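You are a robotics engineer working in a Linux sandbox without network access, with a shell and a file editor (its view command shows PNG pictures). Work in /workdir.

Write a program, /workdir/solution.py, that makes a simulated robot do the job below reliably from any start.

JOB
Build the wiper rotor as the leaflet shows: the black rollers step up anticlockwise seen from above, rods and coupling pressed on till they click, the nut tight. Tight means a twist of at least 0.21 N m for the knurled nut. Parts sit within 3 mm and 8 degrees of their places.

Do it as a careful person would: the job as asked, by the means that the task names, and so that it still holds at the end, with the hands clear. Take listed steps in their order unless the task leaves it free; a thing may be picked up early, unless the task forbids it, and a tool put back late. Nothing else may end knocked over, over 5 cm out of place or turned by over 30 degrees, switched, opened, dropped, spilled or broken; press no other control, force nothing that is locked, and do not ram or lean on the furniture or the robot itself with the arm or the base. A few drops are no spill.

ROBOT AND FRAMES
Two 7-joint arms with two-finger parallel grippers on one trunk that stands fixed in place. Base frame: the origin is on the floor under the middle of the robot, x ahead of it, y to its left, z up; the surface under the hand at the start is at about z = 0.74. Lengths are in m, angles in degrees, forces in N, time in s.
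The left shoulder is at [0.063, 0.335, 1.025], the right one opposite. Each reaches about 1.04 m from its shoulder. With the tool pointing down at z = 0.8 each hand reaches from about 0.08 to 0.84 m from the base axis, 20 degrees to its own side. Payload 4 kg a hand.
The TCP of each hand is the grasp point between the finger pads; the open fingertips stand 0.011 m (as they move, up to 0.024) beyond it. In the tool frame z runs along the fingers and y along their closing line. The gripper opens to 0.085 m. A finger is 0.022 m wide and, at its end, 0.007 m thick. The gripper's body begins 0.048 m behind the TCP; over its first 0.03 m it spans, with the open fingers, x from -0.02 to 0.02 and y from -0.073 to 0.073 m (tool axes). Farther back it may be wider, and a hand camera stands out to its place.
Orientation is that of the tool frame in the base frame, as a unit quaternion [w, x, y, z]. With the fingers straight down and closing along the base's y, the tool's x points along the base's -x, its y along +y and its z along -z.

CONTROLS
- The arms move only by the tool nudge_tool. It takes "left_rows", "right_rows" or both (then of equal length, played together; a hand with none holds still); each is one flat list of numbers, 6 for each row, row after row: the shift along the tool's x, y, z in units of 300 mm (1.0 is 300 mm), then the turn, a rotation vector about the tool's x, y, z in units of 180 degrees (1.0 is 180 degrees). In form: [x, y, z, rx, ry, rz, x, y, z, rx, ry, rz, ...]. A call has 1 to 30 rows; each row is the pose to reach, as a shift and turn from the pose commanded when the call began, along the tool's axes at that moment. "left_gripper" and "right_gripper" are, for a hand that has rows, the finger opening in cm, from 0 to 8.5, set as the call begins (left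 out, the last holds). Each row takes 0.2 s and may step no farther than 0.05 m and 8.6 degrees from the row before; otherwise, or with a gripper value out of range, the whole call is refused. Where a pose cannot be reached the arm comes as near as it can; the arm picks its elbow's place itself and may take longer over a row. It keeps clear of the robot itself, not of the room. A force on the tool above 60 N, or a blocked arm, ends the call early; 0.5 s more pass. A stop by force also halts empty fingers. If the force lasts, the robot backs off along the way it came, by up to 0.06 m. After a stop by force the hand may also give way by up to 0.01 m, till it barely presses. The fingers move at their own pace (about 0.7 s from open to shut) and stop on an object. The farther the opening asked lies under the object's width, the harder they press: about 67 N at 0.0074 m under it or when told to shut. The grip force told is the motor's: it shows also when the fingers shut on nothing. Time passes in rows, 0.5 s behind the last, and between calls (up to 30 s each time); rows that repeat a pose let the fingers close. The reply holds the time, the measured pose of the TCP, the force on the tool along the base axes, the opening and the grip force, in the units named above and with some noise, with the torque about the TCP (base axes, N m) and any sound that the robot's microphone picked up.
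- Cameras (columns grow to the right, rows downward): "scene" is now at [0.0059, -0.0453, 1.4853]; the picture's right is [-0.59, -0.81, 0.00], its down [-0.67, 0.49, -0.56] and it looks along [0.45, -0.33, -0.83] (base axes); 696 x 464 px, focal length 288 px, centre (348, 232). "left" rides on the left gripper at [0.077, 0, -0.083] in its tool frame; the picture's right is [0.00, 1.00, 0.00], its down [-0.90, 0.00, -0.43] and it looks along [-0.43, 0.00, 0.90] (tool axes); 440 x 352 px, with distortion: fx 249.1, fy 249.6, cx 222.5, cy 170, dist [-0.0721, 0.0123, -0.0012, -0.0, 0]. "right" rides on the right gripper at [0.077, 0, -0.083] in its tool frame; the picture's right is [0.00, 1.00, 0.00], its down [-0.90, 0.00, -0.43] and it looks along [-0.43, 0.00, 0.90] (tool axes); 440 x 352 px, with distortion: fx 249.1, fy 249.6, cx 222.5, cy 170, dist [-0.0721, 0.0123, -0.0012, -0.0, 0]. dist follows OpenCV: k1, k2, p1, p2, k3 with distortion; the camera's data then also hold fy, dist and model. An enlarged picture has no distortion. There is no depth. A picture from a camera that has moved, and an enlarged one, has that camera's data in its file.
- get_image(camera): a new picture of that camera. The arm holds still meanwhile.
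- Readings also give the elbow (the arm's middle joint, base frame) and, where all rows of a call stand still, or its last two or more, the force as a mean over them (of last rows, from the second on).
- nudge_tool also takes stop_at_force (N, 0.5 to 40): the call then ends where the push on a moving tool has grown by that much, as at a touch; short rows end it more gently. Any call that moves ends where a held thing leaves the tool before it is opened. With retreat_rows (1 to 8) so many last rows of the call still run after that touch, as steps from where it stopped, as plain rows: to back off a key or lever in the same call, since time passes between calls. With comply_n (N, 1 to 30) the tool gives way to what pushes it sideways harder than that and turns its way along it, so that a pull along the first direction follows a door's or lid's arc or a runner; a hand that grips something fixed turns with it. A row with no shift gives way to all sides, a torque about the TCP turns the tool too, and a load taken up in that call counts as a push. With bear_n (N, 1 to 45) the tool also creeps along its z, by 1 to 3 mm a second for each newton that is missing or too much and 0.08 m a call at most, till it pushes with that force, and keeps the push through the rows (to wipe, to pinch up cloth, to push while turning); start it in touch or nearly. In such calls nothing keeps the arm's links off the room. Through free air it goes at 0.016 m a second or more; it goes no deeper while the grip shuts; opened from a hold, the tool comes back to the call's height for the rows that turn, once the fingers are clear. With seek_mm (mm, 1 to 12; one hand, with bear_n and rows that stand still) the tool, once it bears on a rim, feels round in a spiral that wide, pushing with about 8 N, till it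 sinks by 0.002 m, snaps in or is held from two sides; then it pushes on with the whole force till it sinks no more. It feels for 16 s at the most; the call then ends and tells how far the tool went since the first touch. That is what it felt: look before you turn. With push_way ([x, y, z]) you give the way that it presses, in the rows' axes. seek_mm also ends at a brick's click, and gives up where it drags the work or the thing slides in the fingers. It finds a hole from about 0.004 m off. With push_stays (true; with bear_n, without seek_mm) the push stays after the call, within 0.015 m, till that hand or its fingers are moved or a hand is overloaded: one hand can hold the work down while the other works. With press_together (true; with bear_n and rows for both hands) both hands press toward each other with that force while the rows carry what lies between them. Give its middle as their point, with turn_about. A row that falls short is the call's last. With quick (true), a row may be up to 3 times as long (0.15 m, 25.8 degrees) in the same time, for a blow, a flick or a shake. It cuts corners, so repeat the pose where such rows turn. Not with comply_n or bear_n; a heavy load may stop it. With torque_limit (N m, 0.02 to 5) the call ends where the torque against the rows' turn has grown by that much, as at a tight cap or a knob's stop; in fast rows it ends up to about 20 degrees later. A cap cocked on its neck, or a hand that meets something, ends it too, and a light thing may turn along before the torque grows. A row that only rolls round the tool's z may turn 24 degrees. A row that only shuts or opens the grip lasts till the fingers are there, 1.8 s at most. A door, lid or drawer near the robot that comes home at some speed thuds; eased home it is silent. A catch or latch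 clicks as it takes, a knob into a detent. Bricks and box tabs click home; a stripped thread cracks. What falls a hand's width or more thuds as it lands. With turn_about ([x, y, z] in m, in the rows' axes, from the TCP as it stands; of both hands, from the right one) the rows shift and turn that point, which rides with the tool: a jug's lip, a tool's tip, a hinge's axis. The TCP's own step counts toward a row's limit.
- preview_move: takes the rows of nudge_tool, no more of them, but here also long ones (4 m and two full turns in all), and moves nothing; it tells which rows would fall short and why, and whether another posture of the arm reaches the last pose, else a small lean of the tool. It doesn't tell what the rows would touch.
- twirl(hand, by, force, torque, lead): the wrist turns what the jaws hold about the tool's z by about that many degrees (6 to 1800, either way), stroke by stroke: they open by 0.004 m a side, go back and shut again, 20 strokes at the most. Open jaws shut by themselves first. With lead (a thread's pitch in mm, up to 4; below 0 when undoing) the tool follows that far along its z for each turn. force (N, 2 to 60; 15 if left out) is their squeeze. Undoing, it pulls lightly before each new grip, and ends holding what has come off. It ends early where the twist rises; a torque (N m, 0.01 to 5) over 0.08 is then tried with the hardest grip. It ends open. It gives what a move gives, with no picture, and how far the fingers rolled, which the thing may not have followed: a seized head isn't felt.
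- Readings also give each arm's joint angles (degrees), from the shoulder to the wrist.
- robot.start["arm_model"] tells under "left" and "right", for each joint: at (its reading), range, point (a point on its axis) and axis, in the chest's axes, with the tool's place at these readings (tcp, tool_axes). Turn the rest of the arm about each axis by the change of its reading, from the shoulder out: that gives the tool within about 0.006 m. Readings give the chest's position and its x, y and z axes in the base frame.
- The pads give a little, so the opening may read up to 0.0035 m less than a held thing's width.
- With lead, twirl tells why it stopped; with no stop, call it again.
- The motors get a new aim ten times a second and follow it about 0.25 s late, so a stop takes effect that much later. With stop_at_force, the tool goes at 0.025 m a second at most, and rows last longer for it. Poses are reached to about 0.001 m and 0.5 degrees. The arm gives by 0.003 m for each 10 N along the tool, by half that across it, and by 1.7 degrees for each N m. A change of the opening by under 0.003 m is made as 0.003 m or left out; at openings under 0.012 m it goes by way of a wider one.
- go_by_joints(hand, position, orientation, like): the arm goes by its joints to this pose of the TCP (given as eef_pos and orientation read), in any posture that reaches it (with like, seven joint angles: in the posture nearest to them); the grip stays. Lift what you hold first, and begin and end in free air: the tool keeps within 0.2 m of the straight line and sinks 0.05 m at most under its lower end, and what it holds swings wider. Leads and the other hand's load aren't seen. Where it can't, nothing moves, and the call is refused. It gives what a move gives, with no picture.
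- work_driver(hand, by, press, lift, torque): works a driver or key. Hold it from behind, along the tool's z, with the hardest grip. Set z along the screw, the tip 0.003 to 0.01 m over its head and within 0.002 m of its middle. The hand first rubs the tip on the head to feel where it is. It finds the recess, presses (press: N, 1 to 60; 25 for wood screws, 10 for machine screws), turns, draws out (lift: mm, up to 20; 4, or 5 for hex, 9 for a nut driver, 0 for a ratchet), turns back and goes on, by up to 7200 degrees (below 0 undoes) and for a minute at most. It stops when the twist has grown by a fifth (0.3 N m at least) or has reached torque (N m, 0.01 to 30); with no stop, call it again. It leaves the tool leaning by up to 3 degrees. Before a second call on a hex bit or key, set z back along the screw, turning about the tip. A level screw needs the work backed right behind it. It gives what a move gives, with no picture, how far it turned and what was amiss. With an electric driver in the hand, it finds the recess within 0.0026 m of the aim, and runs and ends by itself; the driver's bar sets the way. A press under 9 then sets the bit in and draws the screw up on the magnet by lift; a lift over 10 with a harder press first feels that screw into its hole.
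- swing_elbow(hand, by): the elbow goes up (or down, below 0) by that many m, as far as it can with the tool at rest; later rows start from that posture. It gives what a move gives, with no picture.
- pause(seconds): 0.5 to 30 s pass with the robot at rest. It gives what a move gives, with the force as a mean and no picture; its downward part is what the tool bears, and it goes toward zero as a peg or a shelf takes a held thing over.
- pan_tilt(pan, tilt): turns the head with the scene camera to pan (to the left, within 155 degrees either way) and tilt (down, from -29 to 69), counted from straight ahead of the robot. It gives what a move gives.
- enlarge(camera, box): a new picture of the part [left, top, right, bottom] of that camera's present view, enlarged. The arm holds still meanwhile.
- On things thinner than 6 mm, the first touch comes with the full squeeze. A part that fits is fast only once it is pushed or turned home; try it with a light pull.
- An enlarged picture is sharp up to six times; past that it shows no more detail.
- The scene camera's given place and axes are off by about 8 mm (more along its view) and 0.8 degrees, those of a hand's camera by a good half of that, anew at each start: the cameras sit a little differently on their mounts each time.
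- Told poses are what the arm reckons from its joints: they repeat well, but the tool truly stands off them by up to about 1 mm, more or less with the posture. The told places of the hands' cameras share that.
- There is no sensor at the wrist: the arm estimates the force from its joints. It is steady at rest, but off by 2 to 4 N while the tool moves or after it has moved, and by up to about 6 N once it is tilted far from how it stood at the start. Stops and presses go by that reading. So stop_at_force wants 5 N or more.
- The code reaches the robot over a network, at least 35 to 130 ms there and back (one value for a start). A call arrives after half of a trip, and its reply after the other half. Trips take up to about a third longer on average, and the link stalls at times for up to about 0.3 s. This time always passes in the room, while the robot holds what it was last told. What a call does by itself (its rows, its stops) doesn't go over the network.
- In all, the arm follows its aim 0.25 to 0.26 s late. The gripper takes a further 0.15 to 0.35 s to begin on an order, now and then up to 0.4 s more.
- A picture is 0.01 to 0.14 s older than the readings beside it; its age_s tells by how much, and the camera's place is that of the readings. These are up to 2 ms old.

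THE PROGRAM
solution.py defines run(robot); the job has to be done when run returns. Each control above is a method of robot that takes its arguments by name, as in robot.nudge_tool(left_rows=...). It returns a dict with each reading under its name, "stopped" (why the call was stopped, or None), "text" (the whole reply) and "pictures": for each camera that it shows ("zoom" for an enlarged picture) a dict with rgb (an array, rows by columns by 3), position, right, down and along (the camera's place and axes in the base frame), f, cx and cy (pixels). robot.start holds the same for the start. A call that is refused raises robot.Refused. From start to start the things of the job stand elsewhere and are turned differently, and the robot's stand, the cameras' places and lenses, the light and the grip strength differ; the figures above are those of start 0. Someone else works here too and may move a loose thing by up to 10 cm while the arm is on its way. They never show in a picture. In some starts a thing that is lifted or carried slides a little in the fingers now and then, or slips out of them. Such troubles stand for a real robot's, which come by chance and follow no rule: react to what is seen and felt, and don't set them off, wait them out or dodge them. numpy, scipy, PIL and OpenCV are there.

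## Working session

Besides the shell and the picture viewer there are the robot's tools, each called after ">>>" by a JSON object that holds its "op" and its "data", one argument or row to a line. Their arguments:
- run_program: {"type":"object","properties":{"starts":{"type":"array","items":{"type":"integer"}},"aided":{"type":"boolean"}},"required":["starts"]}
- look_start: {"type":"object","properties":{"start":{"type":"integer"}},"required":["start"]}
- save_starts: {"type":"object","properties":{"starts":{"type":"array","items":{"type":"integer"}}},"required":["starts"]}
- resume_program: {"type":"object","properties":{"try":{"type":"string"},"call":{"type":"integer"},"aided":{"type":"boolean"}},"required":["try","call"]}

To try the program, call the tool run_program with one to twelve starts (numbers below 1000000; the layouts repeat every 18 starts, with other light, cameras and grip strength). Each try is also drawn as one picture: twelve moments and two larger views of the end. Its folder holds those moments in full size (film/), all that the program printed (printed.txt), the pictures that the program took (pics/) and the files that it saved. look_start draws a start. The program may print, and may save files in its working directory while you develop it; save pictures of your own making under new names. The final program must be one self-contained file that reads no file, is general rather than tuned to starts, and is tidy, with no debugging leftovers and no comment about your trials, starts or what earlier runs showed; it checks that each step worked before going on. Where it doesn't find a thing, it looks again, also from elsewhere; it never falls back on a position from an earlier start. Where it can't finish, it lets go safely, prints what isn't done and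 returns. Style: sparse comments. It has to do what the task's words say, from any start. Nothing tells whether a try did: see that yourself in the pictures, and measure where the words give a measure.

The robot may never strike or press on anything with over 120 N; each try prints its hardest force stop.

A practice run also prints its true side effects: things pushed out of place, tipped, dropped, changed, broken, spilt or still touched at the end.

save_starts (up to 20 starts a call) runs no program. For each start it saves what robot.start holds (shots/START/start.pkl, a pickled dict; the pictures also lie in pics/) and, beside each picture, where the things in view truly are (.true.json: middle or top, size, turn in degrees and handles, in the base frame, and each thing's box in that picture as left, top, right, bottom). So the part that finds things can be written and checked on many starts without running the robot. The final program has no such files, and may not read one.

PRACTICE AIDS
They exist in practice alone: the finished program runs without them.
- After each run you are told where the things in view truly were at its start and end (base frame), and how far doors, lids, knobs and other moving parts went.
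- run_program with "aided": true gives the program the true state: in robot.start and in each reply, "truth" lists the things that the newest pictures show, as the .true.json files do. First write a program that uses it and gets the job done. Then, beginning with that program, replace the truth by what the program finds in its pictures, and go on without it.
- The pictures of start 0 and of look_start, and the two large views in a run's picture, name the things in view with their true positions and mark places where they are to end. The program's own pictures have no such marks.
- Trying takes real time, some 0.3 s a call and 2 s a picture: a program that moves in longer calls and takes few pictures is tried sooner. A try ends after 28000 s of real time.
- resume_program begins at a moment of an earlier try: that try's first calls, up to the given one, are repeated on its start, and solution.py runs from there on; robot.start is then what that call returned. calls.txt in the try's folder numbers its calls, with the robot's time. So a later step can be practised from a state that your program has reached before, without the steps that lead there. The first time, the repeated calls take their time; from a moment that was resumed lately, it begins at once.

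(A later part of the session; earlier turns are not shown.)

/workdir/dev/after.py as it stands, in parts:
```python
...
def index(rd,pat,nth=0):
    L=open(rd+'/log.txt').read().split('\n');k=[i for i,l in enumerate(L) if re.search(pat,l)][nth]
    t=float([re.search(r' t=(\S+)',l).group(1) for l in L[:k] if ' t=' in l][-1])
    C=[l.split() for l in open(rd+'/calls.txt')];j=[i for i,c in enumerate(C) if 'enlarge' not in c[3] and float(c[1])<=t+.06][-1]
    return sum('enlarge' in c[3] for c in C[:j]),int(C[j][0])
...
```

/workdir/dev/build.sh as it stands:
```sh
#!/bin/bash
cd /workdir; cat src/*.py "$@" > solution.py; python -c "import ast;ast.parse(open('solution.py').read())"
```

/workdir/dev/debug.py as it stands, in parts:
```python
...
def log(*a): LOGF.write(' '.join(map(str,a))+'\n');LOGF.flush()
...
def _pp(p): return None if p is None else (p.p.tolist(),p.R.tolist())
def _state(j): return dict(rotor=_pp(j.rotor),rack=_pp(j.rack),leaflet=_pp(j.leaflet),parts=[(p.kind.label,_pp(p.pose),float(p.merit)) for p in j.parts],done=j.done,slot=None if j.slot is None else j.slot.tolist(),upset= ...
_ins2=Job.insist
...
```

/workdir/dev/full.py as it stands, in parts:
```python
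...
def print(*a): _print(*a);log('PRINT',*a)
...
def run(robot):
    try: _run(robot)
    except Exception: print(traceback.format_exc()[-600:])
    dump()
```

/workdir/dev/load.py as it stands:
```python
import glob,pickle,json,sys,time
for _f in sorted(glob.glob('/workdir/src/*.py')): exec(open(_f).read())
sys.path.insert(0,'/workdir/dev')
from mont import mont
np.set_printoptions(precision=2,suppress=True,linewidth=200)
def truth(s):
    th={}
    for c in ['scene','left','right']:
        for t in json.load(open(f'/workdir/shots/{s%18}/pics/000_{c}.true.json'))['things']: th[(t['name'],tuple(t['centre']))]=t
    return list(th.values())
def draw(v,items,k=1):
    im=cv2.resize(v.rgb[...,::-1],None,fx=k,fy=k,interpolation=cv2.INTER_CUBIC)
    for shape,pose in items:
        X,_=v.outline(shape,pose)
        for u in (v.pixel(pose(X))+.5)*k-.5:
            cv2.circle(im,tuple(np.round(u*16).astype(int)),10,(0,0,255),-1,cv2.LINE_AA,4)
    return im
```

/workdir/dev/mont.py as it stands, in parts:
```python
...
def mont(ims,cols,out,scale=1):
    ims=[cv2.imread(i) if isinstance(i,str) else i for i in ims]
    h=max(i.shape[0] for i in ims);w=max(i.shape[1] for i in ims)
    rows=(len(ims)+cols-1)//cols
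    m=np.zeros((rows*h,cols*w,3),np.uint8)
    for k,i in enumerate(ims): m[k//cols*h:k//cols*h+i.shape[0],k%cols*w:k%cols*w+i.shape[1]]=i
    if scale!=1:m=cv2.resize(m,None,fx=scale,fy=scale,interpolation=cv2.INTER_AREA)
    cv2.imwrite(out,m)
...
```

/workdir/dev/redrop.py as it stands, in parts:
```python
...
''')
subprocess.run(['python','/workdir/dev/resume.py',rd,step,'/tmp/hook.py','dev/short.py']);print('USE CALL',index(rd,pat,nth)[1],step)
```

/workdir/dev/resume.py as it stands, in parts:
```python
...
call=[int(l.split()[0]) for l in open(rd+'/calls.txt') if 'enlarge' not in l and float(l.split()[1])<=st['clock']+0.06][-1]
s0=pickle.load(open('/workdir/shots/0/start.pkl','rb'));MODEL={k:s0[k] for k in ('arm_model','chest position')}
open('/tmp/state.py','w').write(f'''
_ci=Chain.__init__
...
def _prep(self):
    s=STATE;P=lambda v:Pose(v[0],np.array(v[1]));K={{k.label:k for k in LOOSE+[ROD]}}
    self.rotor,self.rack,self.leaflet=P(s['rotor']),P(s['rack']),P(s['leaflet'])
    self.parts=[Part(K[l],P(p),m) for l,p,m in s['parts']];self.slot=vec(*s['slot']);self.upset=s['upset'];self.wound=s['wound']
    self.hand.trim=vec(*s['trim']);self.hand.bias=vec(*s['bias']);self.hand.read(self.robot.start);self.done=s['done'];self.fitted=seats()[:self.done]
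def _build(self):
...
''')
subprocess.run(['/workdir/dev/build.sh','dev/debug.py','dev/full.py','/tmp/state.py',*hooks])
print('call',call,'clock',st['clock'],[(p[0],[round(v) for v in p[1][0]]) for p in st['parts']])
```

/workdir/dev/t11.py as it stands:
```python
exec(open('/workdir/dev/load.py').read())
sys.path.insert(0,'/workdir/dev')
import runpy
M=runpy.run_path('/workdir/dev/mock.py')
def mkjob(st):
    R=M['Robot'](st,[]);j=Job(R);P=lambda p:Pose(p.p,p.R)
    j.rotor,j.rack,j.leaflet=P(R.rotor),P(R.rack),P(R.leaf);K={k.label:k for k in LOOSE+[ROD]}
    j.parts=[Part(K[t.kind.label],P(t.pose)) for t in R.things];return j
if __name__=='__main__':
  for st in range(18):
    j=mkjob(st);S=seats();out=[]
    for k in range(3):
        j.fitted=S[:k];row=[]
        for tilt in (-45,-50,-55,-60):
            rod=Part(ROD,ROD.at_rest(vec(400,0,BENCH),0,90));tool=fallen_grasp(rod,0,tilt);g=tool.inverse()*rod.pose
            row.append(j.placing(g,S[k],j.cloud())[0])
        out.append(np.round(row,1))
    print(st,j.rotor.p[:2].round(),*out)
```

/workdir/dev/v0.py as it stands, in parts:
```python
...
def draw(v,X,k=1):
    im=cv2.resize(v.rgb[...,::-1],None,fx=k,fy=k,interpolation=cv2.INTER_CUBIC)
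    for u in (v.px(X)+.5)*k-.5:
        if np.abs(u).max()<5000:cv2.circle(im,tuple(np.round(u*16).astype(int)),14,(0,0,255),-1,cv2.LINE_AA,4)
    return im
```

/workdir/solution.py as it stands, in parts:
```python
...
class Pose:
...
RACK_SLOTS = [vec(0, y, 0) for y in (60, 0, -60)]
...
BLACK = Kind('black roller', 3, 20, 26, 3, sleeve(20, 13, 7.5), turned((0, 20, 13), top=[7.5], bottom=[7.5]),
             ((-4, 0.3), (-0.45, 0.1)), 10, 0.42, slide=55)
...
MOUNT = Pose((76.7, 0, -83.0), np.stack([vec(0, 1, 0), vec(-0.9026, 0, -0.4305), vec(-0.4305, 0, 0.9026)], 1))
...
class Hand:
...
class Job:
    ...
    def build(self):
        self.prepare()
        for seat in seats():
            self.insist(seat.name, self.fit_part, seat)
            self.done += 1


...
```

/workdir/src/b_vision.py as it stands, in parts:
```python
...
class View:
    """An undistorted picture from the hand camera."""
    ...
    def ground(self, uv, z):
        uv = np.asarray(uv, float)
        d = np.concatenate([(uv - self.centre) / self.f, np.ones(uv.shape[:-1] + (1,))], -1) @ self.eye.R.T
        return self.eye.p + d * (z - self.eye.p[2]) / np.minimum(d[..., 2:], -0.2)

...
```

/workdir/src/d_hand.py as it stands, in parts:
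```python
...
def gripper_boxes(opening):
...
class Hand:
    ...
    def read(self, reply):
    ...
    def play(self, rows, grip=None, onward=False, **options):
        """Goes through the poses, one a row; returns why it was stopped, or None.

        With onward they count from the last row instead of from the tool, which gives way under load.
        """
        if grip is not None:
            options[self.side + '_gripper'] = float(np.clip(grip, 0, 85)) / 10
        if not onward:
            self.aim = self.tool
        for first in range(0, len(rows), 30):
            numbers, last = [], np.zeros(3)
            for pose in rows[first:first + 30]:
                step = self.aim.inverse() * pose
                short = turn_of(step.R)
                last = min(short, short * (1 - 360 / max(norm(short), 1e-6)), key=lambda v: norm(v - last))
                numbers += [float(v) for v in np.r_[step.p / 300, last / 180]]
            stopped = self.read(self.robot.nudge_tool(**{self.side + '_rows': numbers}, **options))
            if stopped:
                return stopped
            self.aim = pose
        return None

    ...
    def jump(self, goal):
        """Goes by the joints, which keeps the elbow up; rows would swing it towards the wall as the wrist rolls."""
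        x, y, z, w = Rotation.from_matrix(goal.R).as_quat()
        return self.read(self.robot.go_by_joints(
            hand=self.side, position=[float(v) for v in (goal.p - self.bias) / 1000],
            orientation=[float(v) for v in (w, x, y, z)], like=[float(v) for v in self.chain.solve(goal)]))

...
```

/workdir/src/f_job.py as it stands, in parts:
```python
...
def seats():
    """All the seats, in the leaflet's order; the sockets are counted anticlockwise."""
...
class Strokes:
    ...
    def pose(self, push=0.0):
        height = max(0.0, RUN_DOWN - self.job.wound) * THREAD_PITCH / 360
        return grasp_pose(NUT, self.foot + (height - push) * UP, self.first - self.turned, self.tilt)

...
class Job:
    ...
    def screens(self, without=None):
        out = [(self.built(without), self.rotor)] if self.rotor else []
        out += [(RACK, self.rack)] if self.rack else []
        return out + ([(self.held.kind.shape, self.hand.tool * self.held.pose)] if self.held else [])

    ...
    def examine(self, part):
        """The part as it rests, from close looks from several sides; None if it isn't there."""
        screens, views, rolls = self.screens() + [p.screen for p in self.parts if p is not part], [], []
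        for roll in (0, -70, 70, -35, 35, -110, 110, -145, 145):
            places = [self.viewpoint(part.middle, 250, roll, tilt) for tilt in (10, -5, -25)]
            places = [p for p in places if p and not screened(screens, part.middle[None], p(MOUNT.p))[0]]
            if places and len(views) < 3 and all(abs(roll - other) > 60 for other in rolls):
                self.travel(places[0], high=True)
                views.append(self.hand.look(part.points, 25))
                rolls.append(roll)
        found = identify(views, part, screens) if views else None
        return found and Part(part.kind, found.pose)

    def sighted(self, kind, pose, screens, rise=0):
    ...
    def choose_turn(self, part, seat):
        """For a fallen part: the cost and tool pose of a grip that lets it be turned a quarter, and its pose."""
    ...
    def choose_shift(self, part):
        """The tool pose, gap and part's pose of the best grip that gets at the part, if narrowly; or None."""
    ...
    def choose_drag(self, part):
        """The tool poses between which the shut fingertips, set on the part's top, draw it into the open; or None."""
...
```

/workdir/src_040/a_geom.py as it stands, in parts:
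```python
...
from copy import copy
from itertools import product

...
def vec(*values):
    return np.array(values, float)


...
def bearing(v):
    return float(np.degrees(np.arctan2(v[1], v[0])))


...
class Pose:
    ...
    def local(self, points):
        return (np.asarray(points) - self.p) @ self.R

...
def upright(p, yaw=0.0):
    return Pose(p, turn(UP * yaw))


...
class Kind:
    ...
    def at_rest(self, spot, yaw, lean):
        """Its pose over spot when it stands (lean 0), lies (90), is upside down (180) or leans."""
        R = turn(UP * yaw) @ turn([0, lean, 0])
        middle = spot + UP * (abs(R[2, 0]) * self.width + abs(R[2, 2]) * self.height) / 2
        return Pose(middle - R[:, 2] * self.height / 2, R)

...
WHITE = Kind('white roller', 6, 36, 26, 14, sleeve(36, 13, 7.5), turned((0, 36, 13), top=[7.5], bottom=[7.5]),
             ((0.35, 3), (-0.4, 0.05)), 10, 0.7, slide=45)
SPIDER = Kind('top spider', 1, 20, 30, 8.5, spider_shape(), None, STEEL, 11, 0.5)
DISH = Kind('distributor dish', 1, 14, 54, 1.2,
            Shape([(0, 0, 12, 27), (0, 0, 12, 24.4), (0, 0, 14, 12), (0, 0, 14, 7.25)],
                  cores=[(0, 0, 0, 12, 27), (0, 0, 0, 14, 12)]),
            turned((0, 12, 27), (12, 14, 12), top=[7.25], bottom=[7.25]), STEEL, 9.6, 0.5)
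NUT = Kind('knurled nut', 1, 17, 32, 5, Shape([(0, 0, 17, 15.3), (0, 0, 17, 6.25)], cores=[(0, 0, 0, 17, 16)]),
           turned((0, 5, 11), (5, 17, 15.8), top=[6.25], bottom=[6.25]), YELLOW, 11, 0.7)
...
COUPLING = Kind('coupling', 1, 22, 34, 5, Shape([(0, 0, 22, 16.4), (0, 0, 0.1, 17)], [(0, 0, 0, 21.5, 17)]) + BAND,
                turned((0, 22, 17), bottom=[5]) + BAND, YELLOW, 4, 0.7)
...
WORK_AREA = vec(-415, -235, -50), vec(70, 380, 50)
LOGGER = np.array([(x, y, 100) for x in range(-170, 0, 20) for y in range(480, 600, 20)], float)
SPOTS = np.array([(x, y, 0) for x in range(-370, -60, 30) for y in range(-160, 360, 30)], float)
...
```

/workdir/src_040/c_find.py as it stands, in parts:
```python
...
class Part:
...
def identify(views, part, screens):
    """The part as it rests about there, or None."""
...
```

View /tmp/m.png

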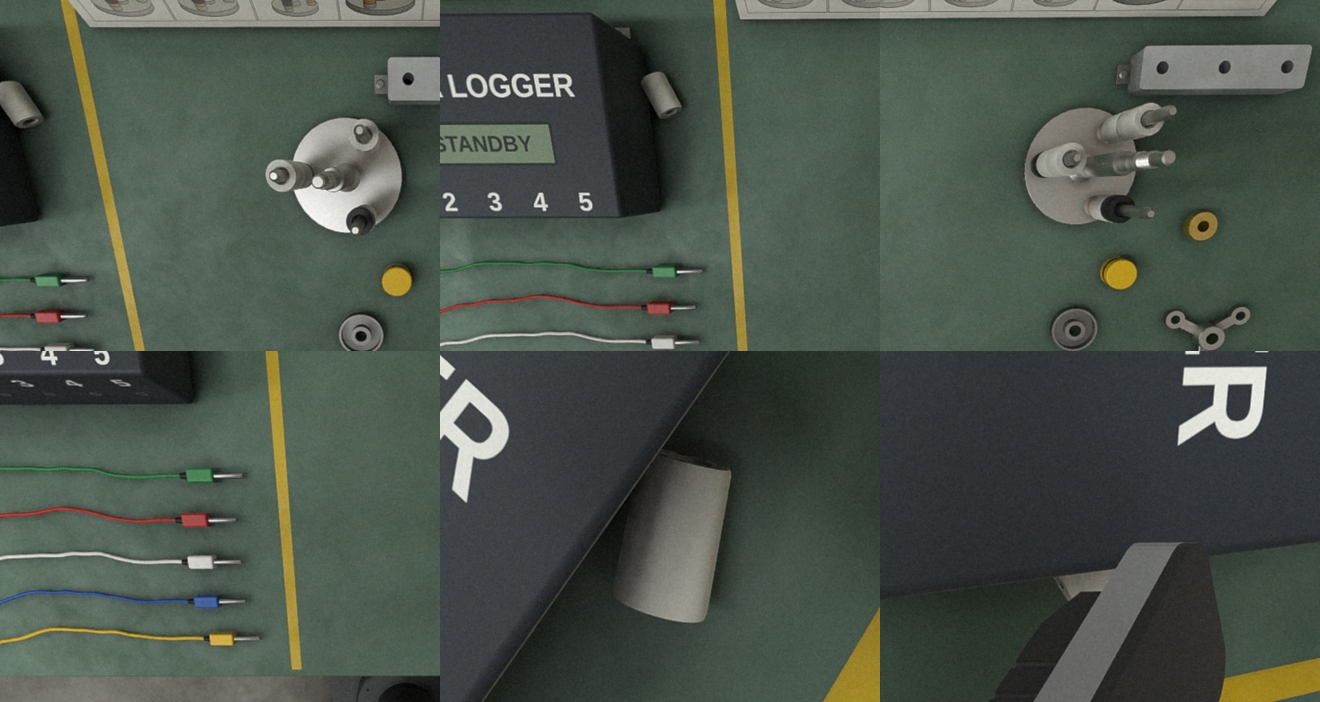

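```bash
cd /workdir; cat > dev/t30.py <<'E'
exec(open('/workdir/dev/t11.py').read().split("if __name__")[0])
def rview(run,n,trim,op=85):
    j=json.load(open(f'runs/{run}/pics/{n:03d}_zoom.json'));j['rgb']=cv2.imread(f'runs/{run}/pics/{n:03d}_zoom.png')[...,::-1]
    v=View(j,vec(*trim));v.boxes=np.delete(gripper_boxes(op),range(1,7),0);return v
if __name__=='__main__':
    T=[-3.7,-1.9,-2.3,0.1,0.3,0.2];j=mkjob(8);S=seats();j.fitted=S[:13];j.rotor=upright((682,-119,740),86)
    j.parts=[p for p in j.parts if p.kind in (SPIDER,DISH,NUT,COUPLING)]
    print('rack',j.rack.p,j.rack.yaw)
    v=rview('040_start152',1267,T)
    for name,uv,z in (('foot front',(221,210),740),('foot back',(190,40),740)): print(name,j.rack.local(v.ground(uv,z)))
    for z in (790,800,810,820,830): print(z,j.rack.local(v.ground((180,217),z)),j.rack.local(v.ground((150,14),z)))
    views=[rview('040_start152',n,T) for n in (1285,1290,1294)]
    g=Part(WHITE,WHITE.at_rest(vec(755,217,740),26,90))
    for vs in (views,views[:2],views[:1]):
        r=identify(vs,g,j.screens());print(len(vs),r and (r.middle,r.merit,bearing(r.pose.R[:,2])))
    j.parts.append(g)
    print('turn',j.choose_turn(g,S[13])[0]);r=j.choose_shift(g);print('shift',r and (r[0].p,r[0].R[:,2],r[0].R[:,1]));r=j.choose_drag(g);print('drag',r and (r[0].p,r[1].p,r[0].R[:,2]))
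    mont([draw(v,[(WHITE.body,g.pose)]) for v in views],3,'/tmp/m.png')
E
python dev/t30.py
```

```text
rack [ 775. -245.  740.] 0.0
foot front [-140.72  482.08    0.  ]
foot back [ 32.42 494.39   0.  ]
790 [-144.75  504.27   50.  ] [ 38.52 505.56  50.  ]
800 [-143.96  498.92   60.  ] [ 35.02 500.19  60.  ]
810 [-143.16  493.57   70.  ] [ 31.51 494.81  70.  ]
820 [-142.36  488.22   80.  ] [ 28.   489.43  80.  ]
830 [-141.57  482.87   90.  ] [ 24.49 484.05  90.  ]
3 None
2 (array([752.  , 218.23, 753.08]), np.float64(0.8469967532467533), 25.68445873459817)
1 (array([751.96, 218.26, 753.24]), np.float64(0.8712121212121212), 25.664575741170385)
turn inf
shift None
drag (array([750.4 , 209.04, 790.37]), array([750.4 , 179.04, 790.37]), array([ 0.35,  0.61, -0.71]))
```

View /tmp/m.png

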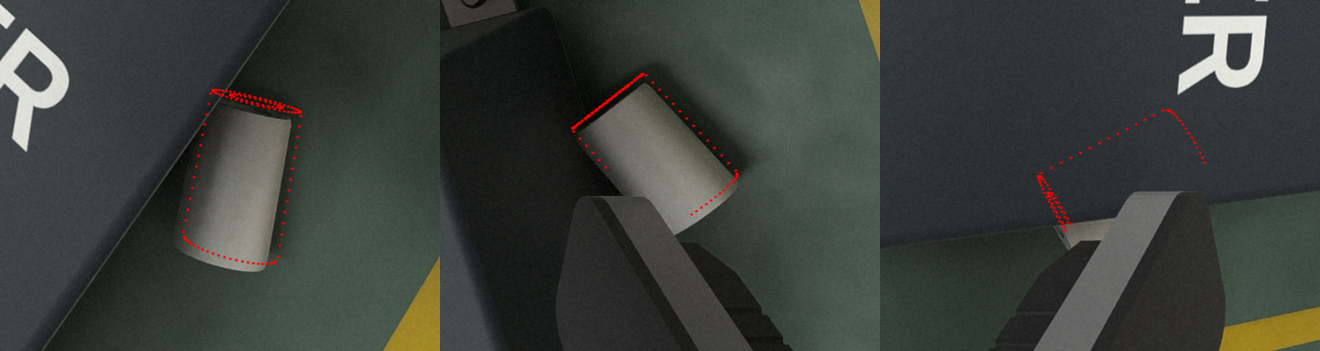

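```bash
cd /workdir; python - <<'E'
p='src/f_job.py';s=open(p).read()
old="""        found = identify(views, part, screens) if views else None
        return found and Part(part.kind, found.pose)
"""
new="""        for unhidden in [views] * bool(views) + list(combinations(views, 2)) * (len(views) > 2):
            found = identify(unhidden, part, screens)
            if found:
                return Part(part.kind, found.pose)
        return None
"""
assert old in s
s=s.replace(old,new)
s=s.replace('''"""The part as it rests, from close looks from several sides; None if it isn't there."""''','''"""The part as it rests, from close looks from several sides, of which one may be blocked; or None."""''')
open(p,'w').write(s)
p='src/a_geom.py';s=open(p).read()
s=s.replace("from itertools import product","from itertools import combinations, product")
s=s.replace("for x in range(-170, 0, 20)","for x in range(-170, 60, 20)")
open(p,'w').write(s)
E
cat > dev/t31.py <<'E'
exec(open('/workdir/dev/t11.py').read().split("if __name__")[0])
j=mkjob(8);S=seats();j.fitted=S[:13];j.rotor=upright((682,-119,740),86)
base=[p for p in j.parts if p.kind in (SPIDER,DISH,NUT,COUPLING)]
for y in (217,200,185,170,150):
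  for yaw in (0,26,60,100,140):
    g=Part(WHITE,WHITE.at_rest(vec(752,y,740),yaw,90));j.parts=base+[g]
    t=j.choose_turn(g,S[13])[0];r=t==np.inf and j.choose_shift(g);d=t==np.inf and not r and j.choose_drag(g)
    print(y,yaw,'turn %.1f'%t,'shift',bool(r),'drag',d and (d[1].p-d[0].p))
E
python dev/t31.py; awk '$2>700 && $2<900' runs/040_start152/calls.txt | tr '\n' ';' | sed 's/ s / /g;s/nudge_tool/n/g;s/go_by_joints/j/g;s/enlarge/e/g' | cut -c1-1500
```

```text
217 0 turn inf shift True drag False
217 26 turn inf shift False drag [  5.21 -29.54   0.  ]
217 60 turn inf shift True drag False
217 100 turn inf shift True drag False
217 140 turn inf shift True drag False
200 0 turn inf shift True drag False
200 26 turn inf shift True drag False
200 60 turn 6.1 shift False drag False
200 100 turn inf shift True drag False
200 140 turn inf shift True drag False
185 0 turn inf shift True drag False
185 26 turn 9.1 shift False drag False
185 60 turn 6.1 shift False drag False
185 100 turn inf shift True drag False
185 140 turn inf shift True drag False
170 0 turn inf shift True drag False
170 26 turn 6.6 shift False drag False
170 60 turn 6.1 shift False drag False
170 100 turn inf shift True drag False
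170 140 turn inf shift True drag False
150 0 turn 6.2 shift False drag False
150 26 turn 6.7 shift False drag False
150 60 turn 6.4 shift False drag False
150 100 turn inf shift True drag False
150 140 turn inf shift True drag False
387 701.0 n;388 702.4 n;389 703.6 n;390 705.0 n;391 706.3 j;392 707.7 n;393 709.3 n;394 711.1 n;395 715.0 j;396 715.1 e;397 715.2 e;398 717.1 j;399 717.2 e;400 717.3 e;401 719.6 j;402 719.8 e;403 719.9 e;404 742.9 j;405 743.0 e;406 743.1 e;407 745.7 j;408 745.8 e;409 746.0 e;410 747.8 j;411 747.9 e;412 748.0 e;413 752.0 j;414 752.1 e;415 752.2 e;416 754.0 j;417 754.1 e;418 754.3 e;419 756.4 j;420 756.5 e;421 756.6 e;422 789.7 j;423 789.8 e;424 791.2 n;425 794.7 j;426 796.7 n;427 796.8 e;428 798.5 n;429 805.5 j;430 806.7 n;431 806.8 e;432 819.8 j;433 819.9 e;434 824.4 j;435 824.6 e;436 832.2 j;437 832.3 e;438 844.0 j;439 844.1 e;440 845.1 n;441 849.1 j;442 850.1 n;443 850.2 e;444 851.3 n;445 858.4 j;446 859.4 n;447 859.5 e;448 871.8 j;449 871.9 e;450 875.9 j;451 876.1 e;452 883.7 j;453 883.8 e;454 897.4 j;455 897.5 e;456 898.6 n;
```

```bash
cd /workdir; grep -n "faults\|s.trim" dev/mock.py | cut -c1-220; cat > dev/handstate.py <<'E'
"""handstate.py: builds a solution that carries on 040_start152 after the slip."""
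exec(open('/workdir/dev/t11.py').read().split("if __name__")[0])
import subprocess
j=mkjob(8);pp=lambda p:(p.p.tolist(),p.R.tolist())
parts=[p for p in j.parts if p.kind in (SPIDER,DISH,NUT,COUPLING)]+[Part(BLACK,upright((375,-155,740)))]
st=dict(rotor=pp(upright((682,-119,740),86)),rack=pp(j.rack),leaflet=pp(j.rack*upright((52,-43,0))),parts=[(p.kind.label,pp(p.pose),1.0) for p in parts],done=13,slot=j.rack(RACK_SLOTS[0]).tolist(),upset=True,wound=0.0,trim=[-3.7,-1.9,-2.3,0.1,0.3,0.2],bias=[0,0,0])
s0=pickle.load(open('/workdir/shots/0/start.pkl','rb'));MODEL={k:s0[k] for k in ('arm_model','chest position')}
src=open('/workdir/dev/resume.py').read();t=src[src.index("open('/tmp/state.py'"):src.index("subprocess.run")];exec(t)
open('/tmp/state.py','a').write('UNTIL=14\n')
subprocess.run(['/workdir/dev/build.sh','dev/debug.py','dev/full.py','/tmp/state.py','dev/short.py'])
E
python - <<'E'
p='/workdir/dev/debug.py';s=open(p).read()
s=s.replace("bias=j.hand.bias.tolist(),","bias=j.hand.bias.tolist(),mount=j.hand.mount.p.tolist(),")
s+='''_fm=Hand.find_mount
def _m(self,views):
    _fm(self,views);log('  mount',self.mount.p-MOUNT.p,'bias',self.bias,'n',len(views))
Hand.find_mount=_m
'''
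open(p,'w').write(s)
p='/workdir/dev/resume.py';s=open(p).read()
s=s.replace("self.hand.read(self.robot.start);","self.hand.mount=Pose(s.get('mount',MOUNT.p),MOUNT.R);self.hand.read(self.robot.start);")
open(p,'w').write(s)
E
python dev/handstate.py; tail -22 solution.py | cut -c1-160
```

```text
44:    def __init__(s,start,faults):
45:        s.start=pickle.load(open(f'/workdir/shots/{start%18}/start.pkl','rb'));s.rng=np.random.default_rng(start);s.faults=faults
60:        s.tool={};s.w={'left':85,'right':85};s.t=0;s.held=None;s.F=0;s.tq=0;s.calls=0;s.pics=0;s.trim=np.r_[s.rng.normal(0,2.5,3),s.rng.normal(0,.3,3)];s.picks=0;s.carry=0;s.sunk=0
123:                            if 'weak' not in s.faults:
170:        for f in s.faults:
172:                s.faults=[g for g in s.faults if g!=f];s.grip(85);s.w['right']=0;print('MOCK slide',t.kind.label,t.pose.p.round());return True
174:                s.faults=[g for g in s.faults if g!=f];s.held=None;s.w['right']=0;s.lay(t,t.pose.p+np.r_[s.rng.normal(0,15,2),0],s.rng.uniform(0,360),180 if 'flip' in s.faults else 90);print('MOCK slip',t.kind.label,
178:        T=s.tool['right'];told=T*MOUNT;E=told.varied(s.trim);u,v=np.meshgrid(np.arange(W)+.5,np.arange(H)+.5)
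Chain.__init__=lambda self,start,side:_ci(self,{'arm_model': {'left': {'at': [31.55, 40.91, -7.85, 44.65, 5.15, 94.65, 142.98], 'range': [[-175.0, 175.0], [-126
STATE={'rotor': ([682.0, -119.0, 740.0], [[0.0697564737441253, -0.9975640502598242, 0.0], [0.9975640502598242, 0.0697564737441253, 0.0], [0.0, 0.0, 0.9999999999
def _prep(self):
    s=STATE;P=lambda v:Pose(v[0],np.array(v[1]));K={k.label:k for k in LOOSE+[ROD]}
    self.rotor,self.rack,self.leaflet=P(s['rotor']),P(s['rack']),P(s['leaflet'])
    self.parts=[Part(K[l],P(p),m) for l,p,m in s['parts']];self.slot=vec(*s['slot']);self.upset=s['upset'];self.wound=s['wound']
    self.hand.trim=vec(*s['trim']);self.hand.bias=vec(*s['bias']);self.hand.mount=Pose(s.get('mount',MOUNT.p),MOUNT.R);self.hand.read(self.robot.start);self.don
def _build(self):
    _prep(self)
    for seat in seats()[self.done:globals().get('UNTIL',99)]:
        self.insist(seat.name,self.fit_part,seat);self.done+=1
Job.build=_build
UNTIL=14
def _ins4(self,name,step,*a):
    log('==',name);bad=0
    for _ in range(6):
        try: return step(*a)
        except (Trouble,self.robot.Refused) as t:
            print(name,t)
            if 'to be had' in str(t): break
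    raise GiveUp(name)
Job.insist=_ins4
```

>>> {"op": "resume_program", "data": {
  "try": "040_start152",
  "call": 395
}}

```text
start 152: the program ran to its end; ended at 1005 s after 102 calls; force stops 0; side effects: none; picture: runs/045_start152/film.png
truly, at the start (base frame, m): rotor shaft middle [0.682, -0.119, 0.836], turned 175.0 degrees; thrust ring middle [0.588, 0.126, 0.744], turned 124.0 degrees; short roller middle [0.467, 0.087, 0.75], turned 154.0 degrees; long roller middle [0.726, 0.09, 0.758], turned 109.0 degrees; long roller middle [0.393, -0.387, 0.758], turned -126.0 degrees; thrust ring middle [0.514, 0.08, 0.744], turned -23.0 degrees; long roller middle [0.783, -0.063, 0.758], turned -130.0 degrees; short roller middle [0.375, -0.155, 0.75], turned -106.0 degrees; long roller middle [0.674, 0.158, 0.758], turned -4.0 degrees; thrust ring middle [0.474, 0.14, 0.744], turned -22.0 degrees; long roller middle [0.476, 0.0, 0.758], turned 64.0 degrees; long roller middle [0.664, -0.014, 0.758], turned 42.0 degrees; short roller middle [0.573, -0.119, 0.75], turned 107.0 degrees; top spider middle [0.479, -0.29, 0.75], turned -86.0 degrees; distributor dish middle [0.497, -0.13, 0.747], turned -5.0 degrees; guide rod middle [0.775, -0.185, 0.807], turned -90.0 degrees
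truly, at the end (base frame, m): rotor shaft middle [0.682, -0.119, 0.836], turned 176.0 degrees; thrust ring middle [0.642, -0.138, 0.765], turned 115.0 degrees; short roller middle [0.643, -0.137, 0.815], turned 146.0 degrees; long roller middle [0.643, -0.139, 0.843], turned 117.0 degrees; long roller middle [0.718, -0.145, 0.823], turned -154.0 degrees; thrust ring middle [0.686, -0.075, 0.765], turned -95.0 degrees; long roller middle [0.686, -0.076, 0.843], turned 126.0 degrees; short roller middle [0.375, -0.155, 0.75], turned -106.0 degrees; long roller middle [0.685, -0.076, 0.807], turned -99.0 degrees; thrust ring middle [0.719, -0.143, 0.765], turned -121.0 degrees; long roller middle [0.719, -0.143, 0.787], turned -31.0 degrees; long roller middle [0.642, -0.139, 0.787], turned 27.0 degrees; short roller middle [0.685, -0.074, 0.779], turned 142.0 degrees; top spider middle [0.479, -0.29, 0.75], turned -86.0 degrees; distributor dish middle [0.497, -0.13, 0.747], turned -5.0 degrees; guide rod middle [0.686, -0.075, 0.812], turned -139.0 degrees
The rotor is built.
```

```bash
cd /workdir; ls; cat dev/build.sh; awk 'length>120' src/*.py; wc -l src/*.py
```

```text
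dev
mock
pics
runs
shots
solution.py
src
src_014
src_017
src_019
src_021
src_025
src_033
src_035
src_036
src_037
src_038
src_040
start0
#!/bin/bash
cd /workdir; cat src/*.py "$@" > solution.py; python -c "import ast;ast.parse(open('solution.py').read())"
   259 src/a_geom.py
   257 src/b_vision.py
   278 src/c_find.py
   201 src/d_hand.py
   164 src/e_plan.py
   906 src/f_job.py
  2065 total
```

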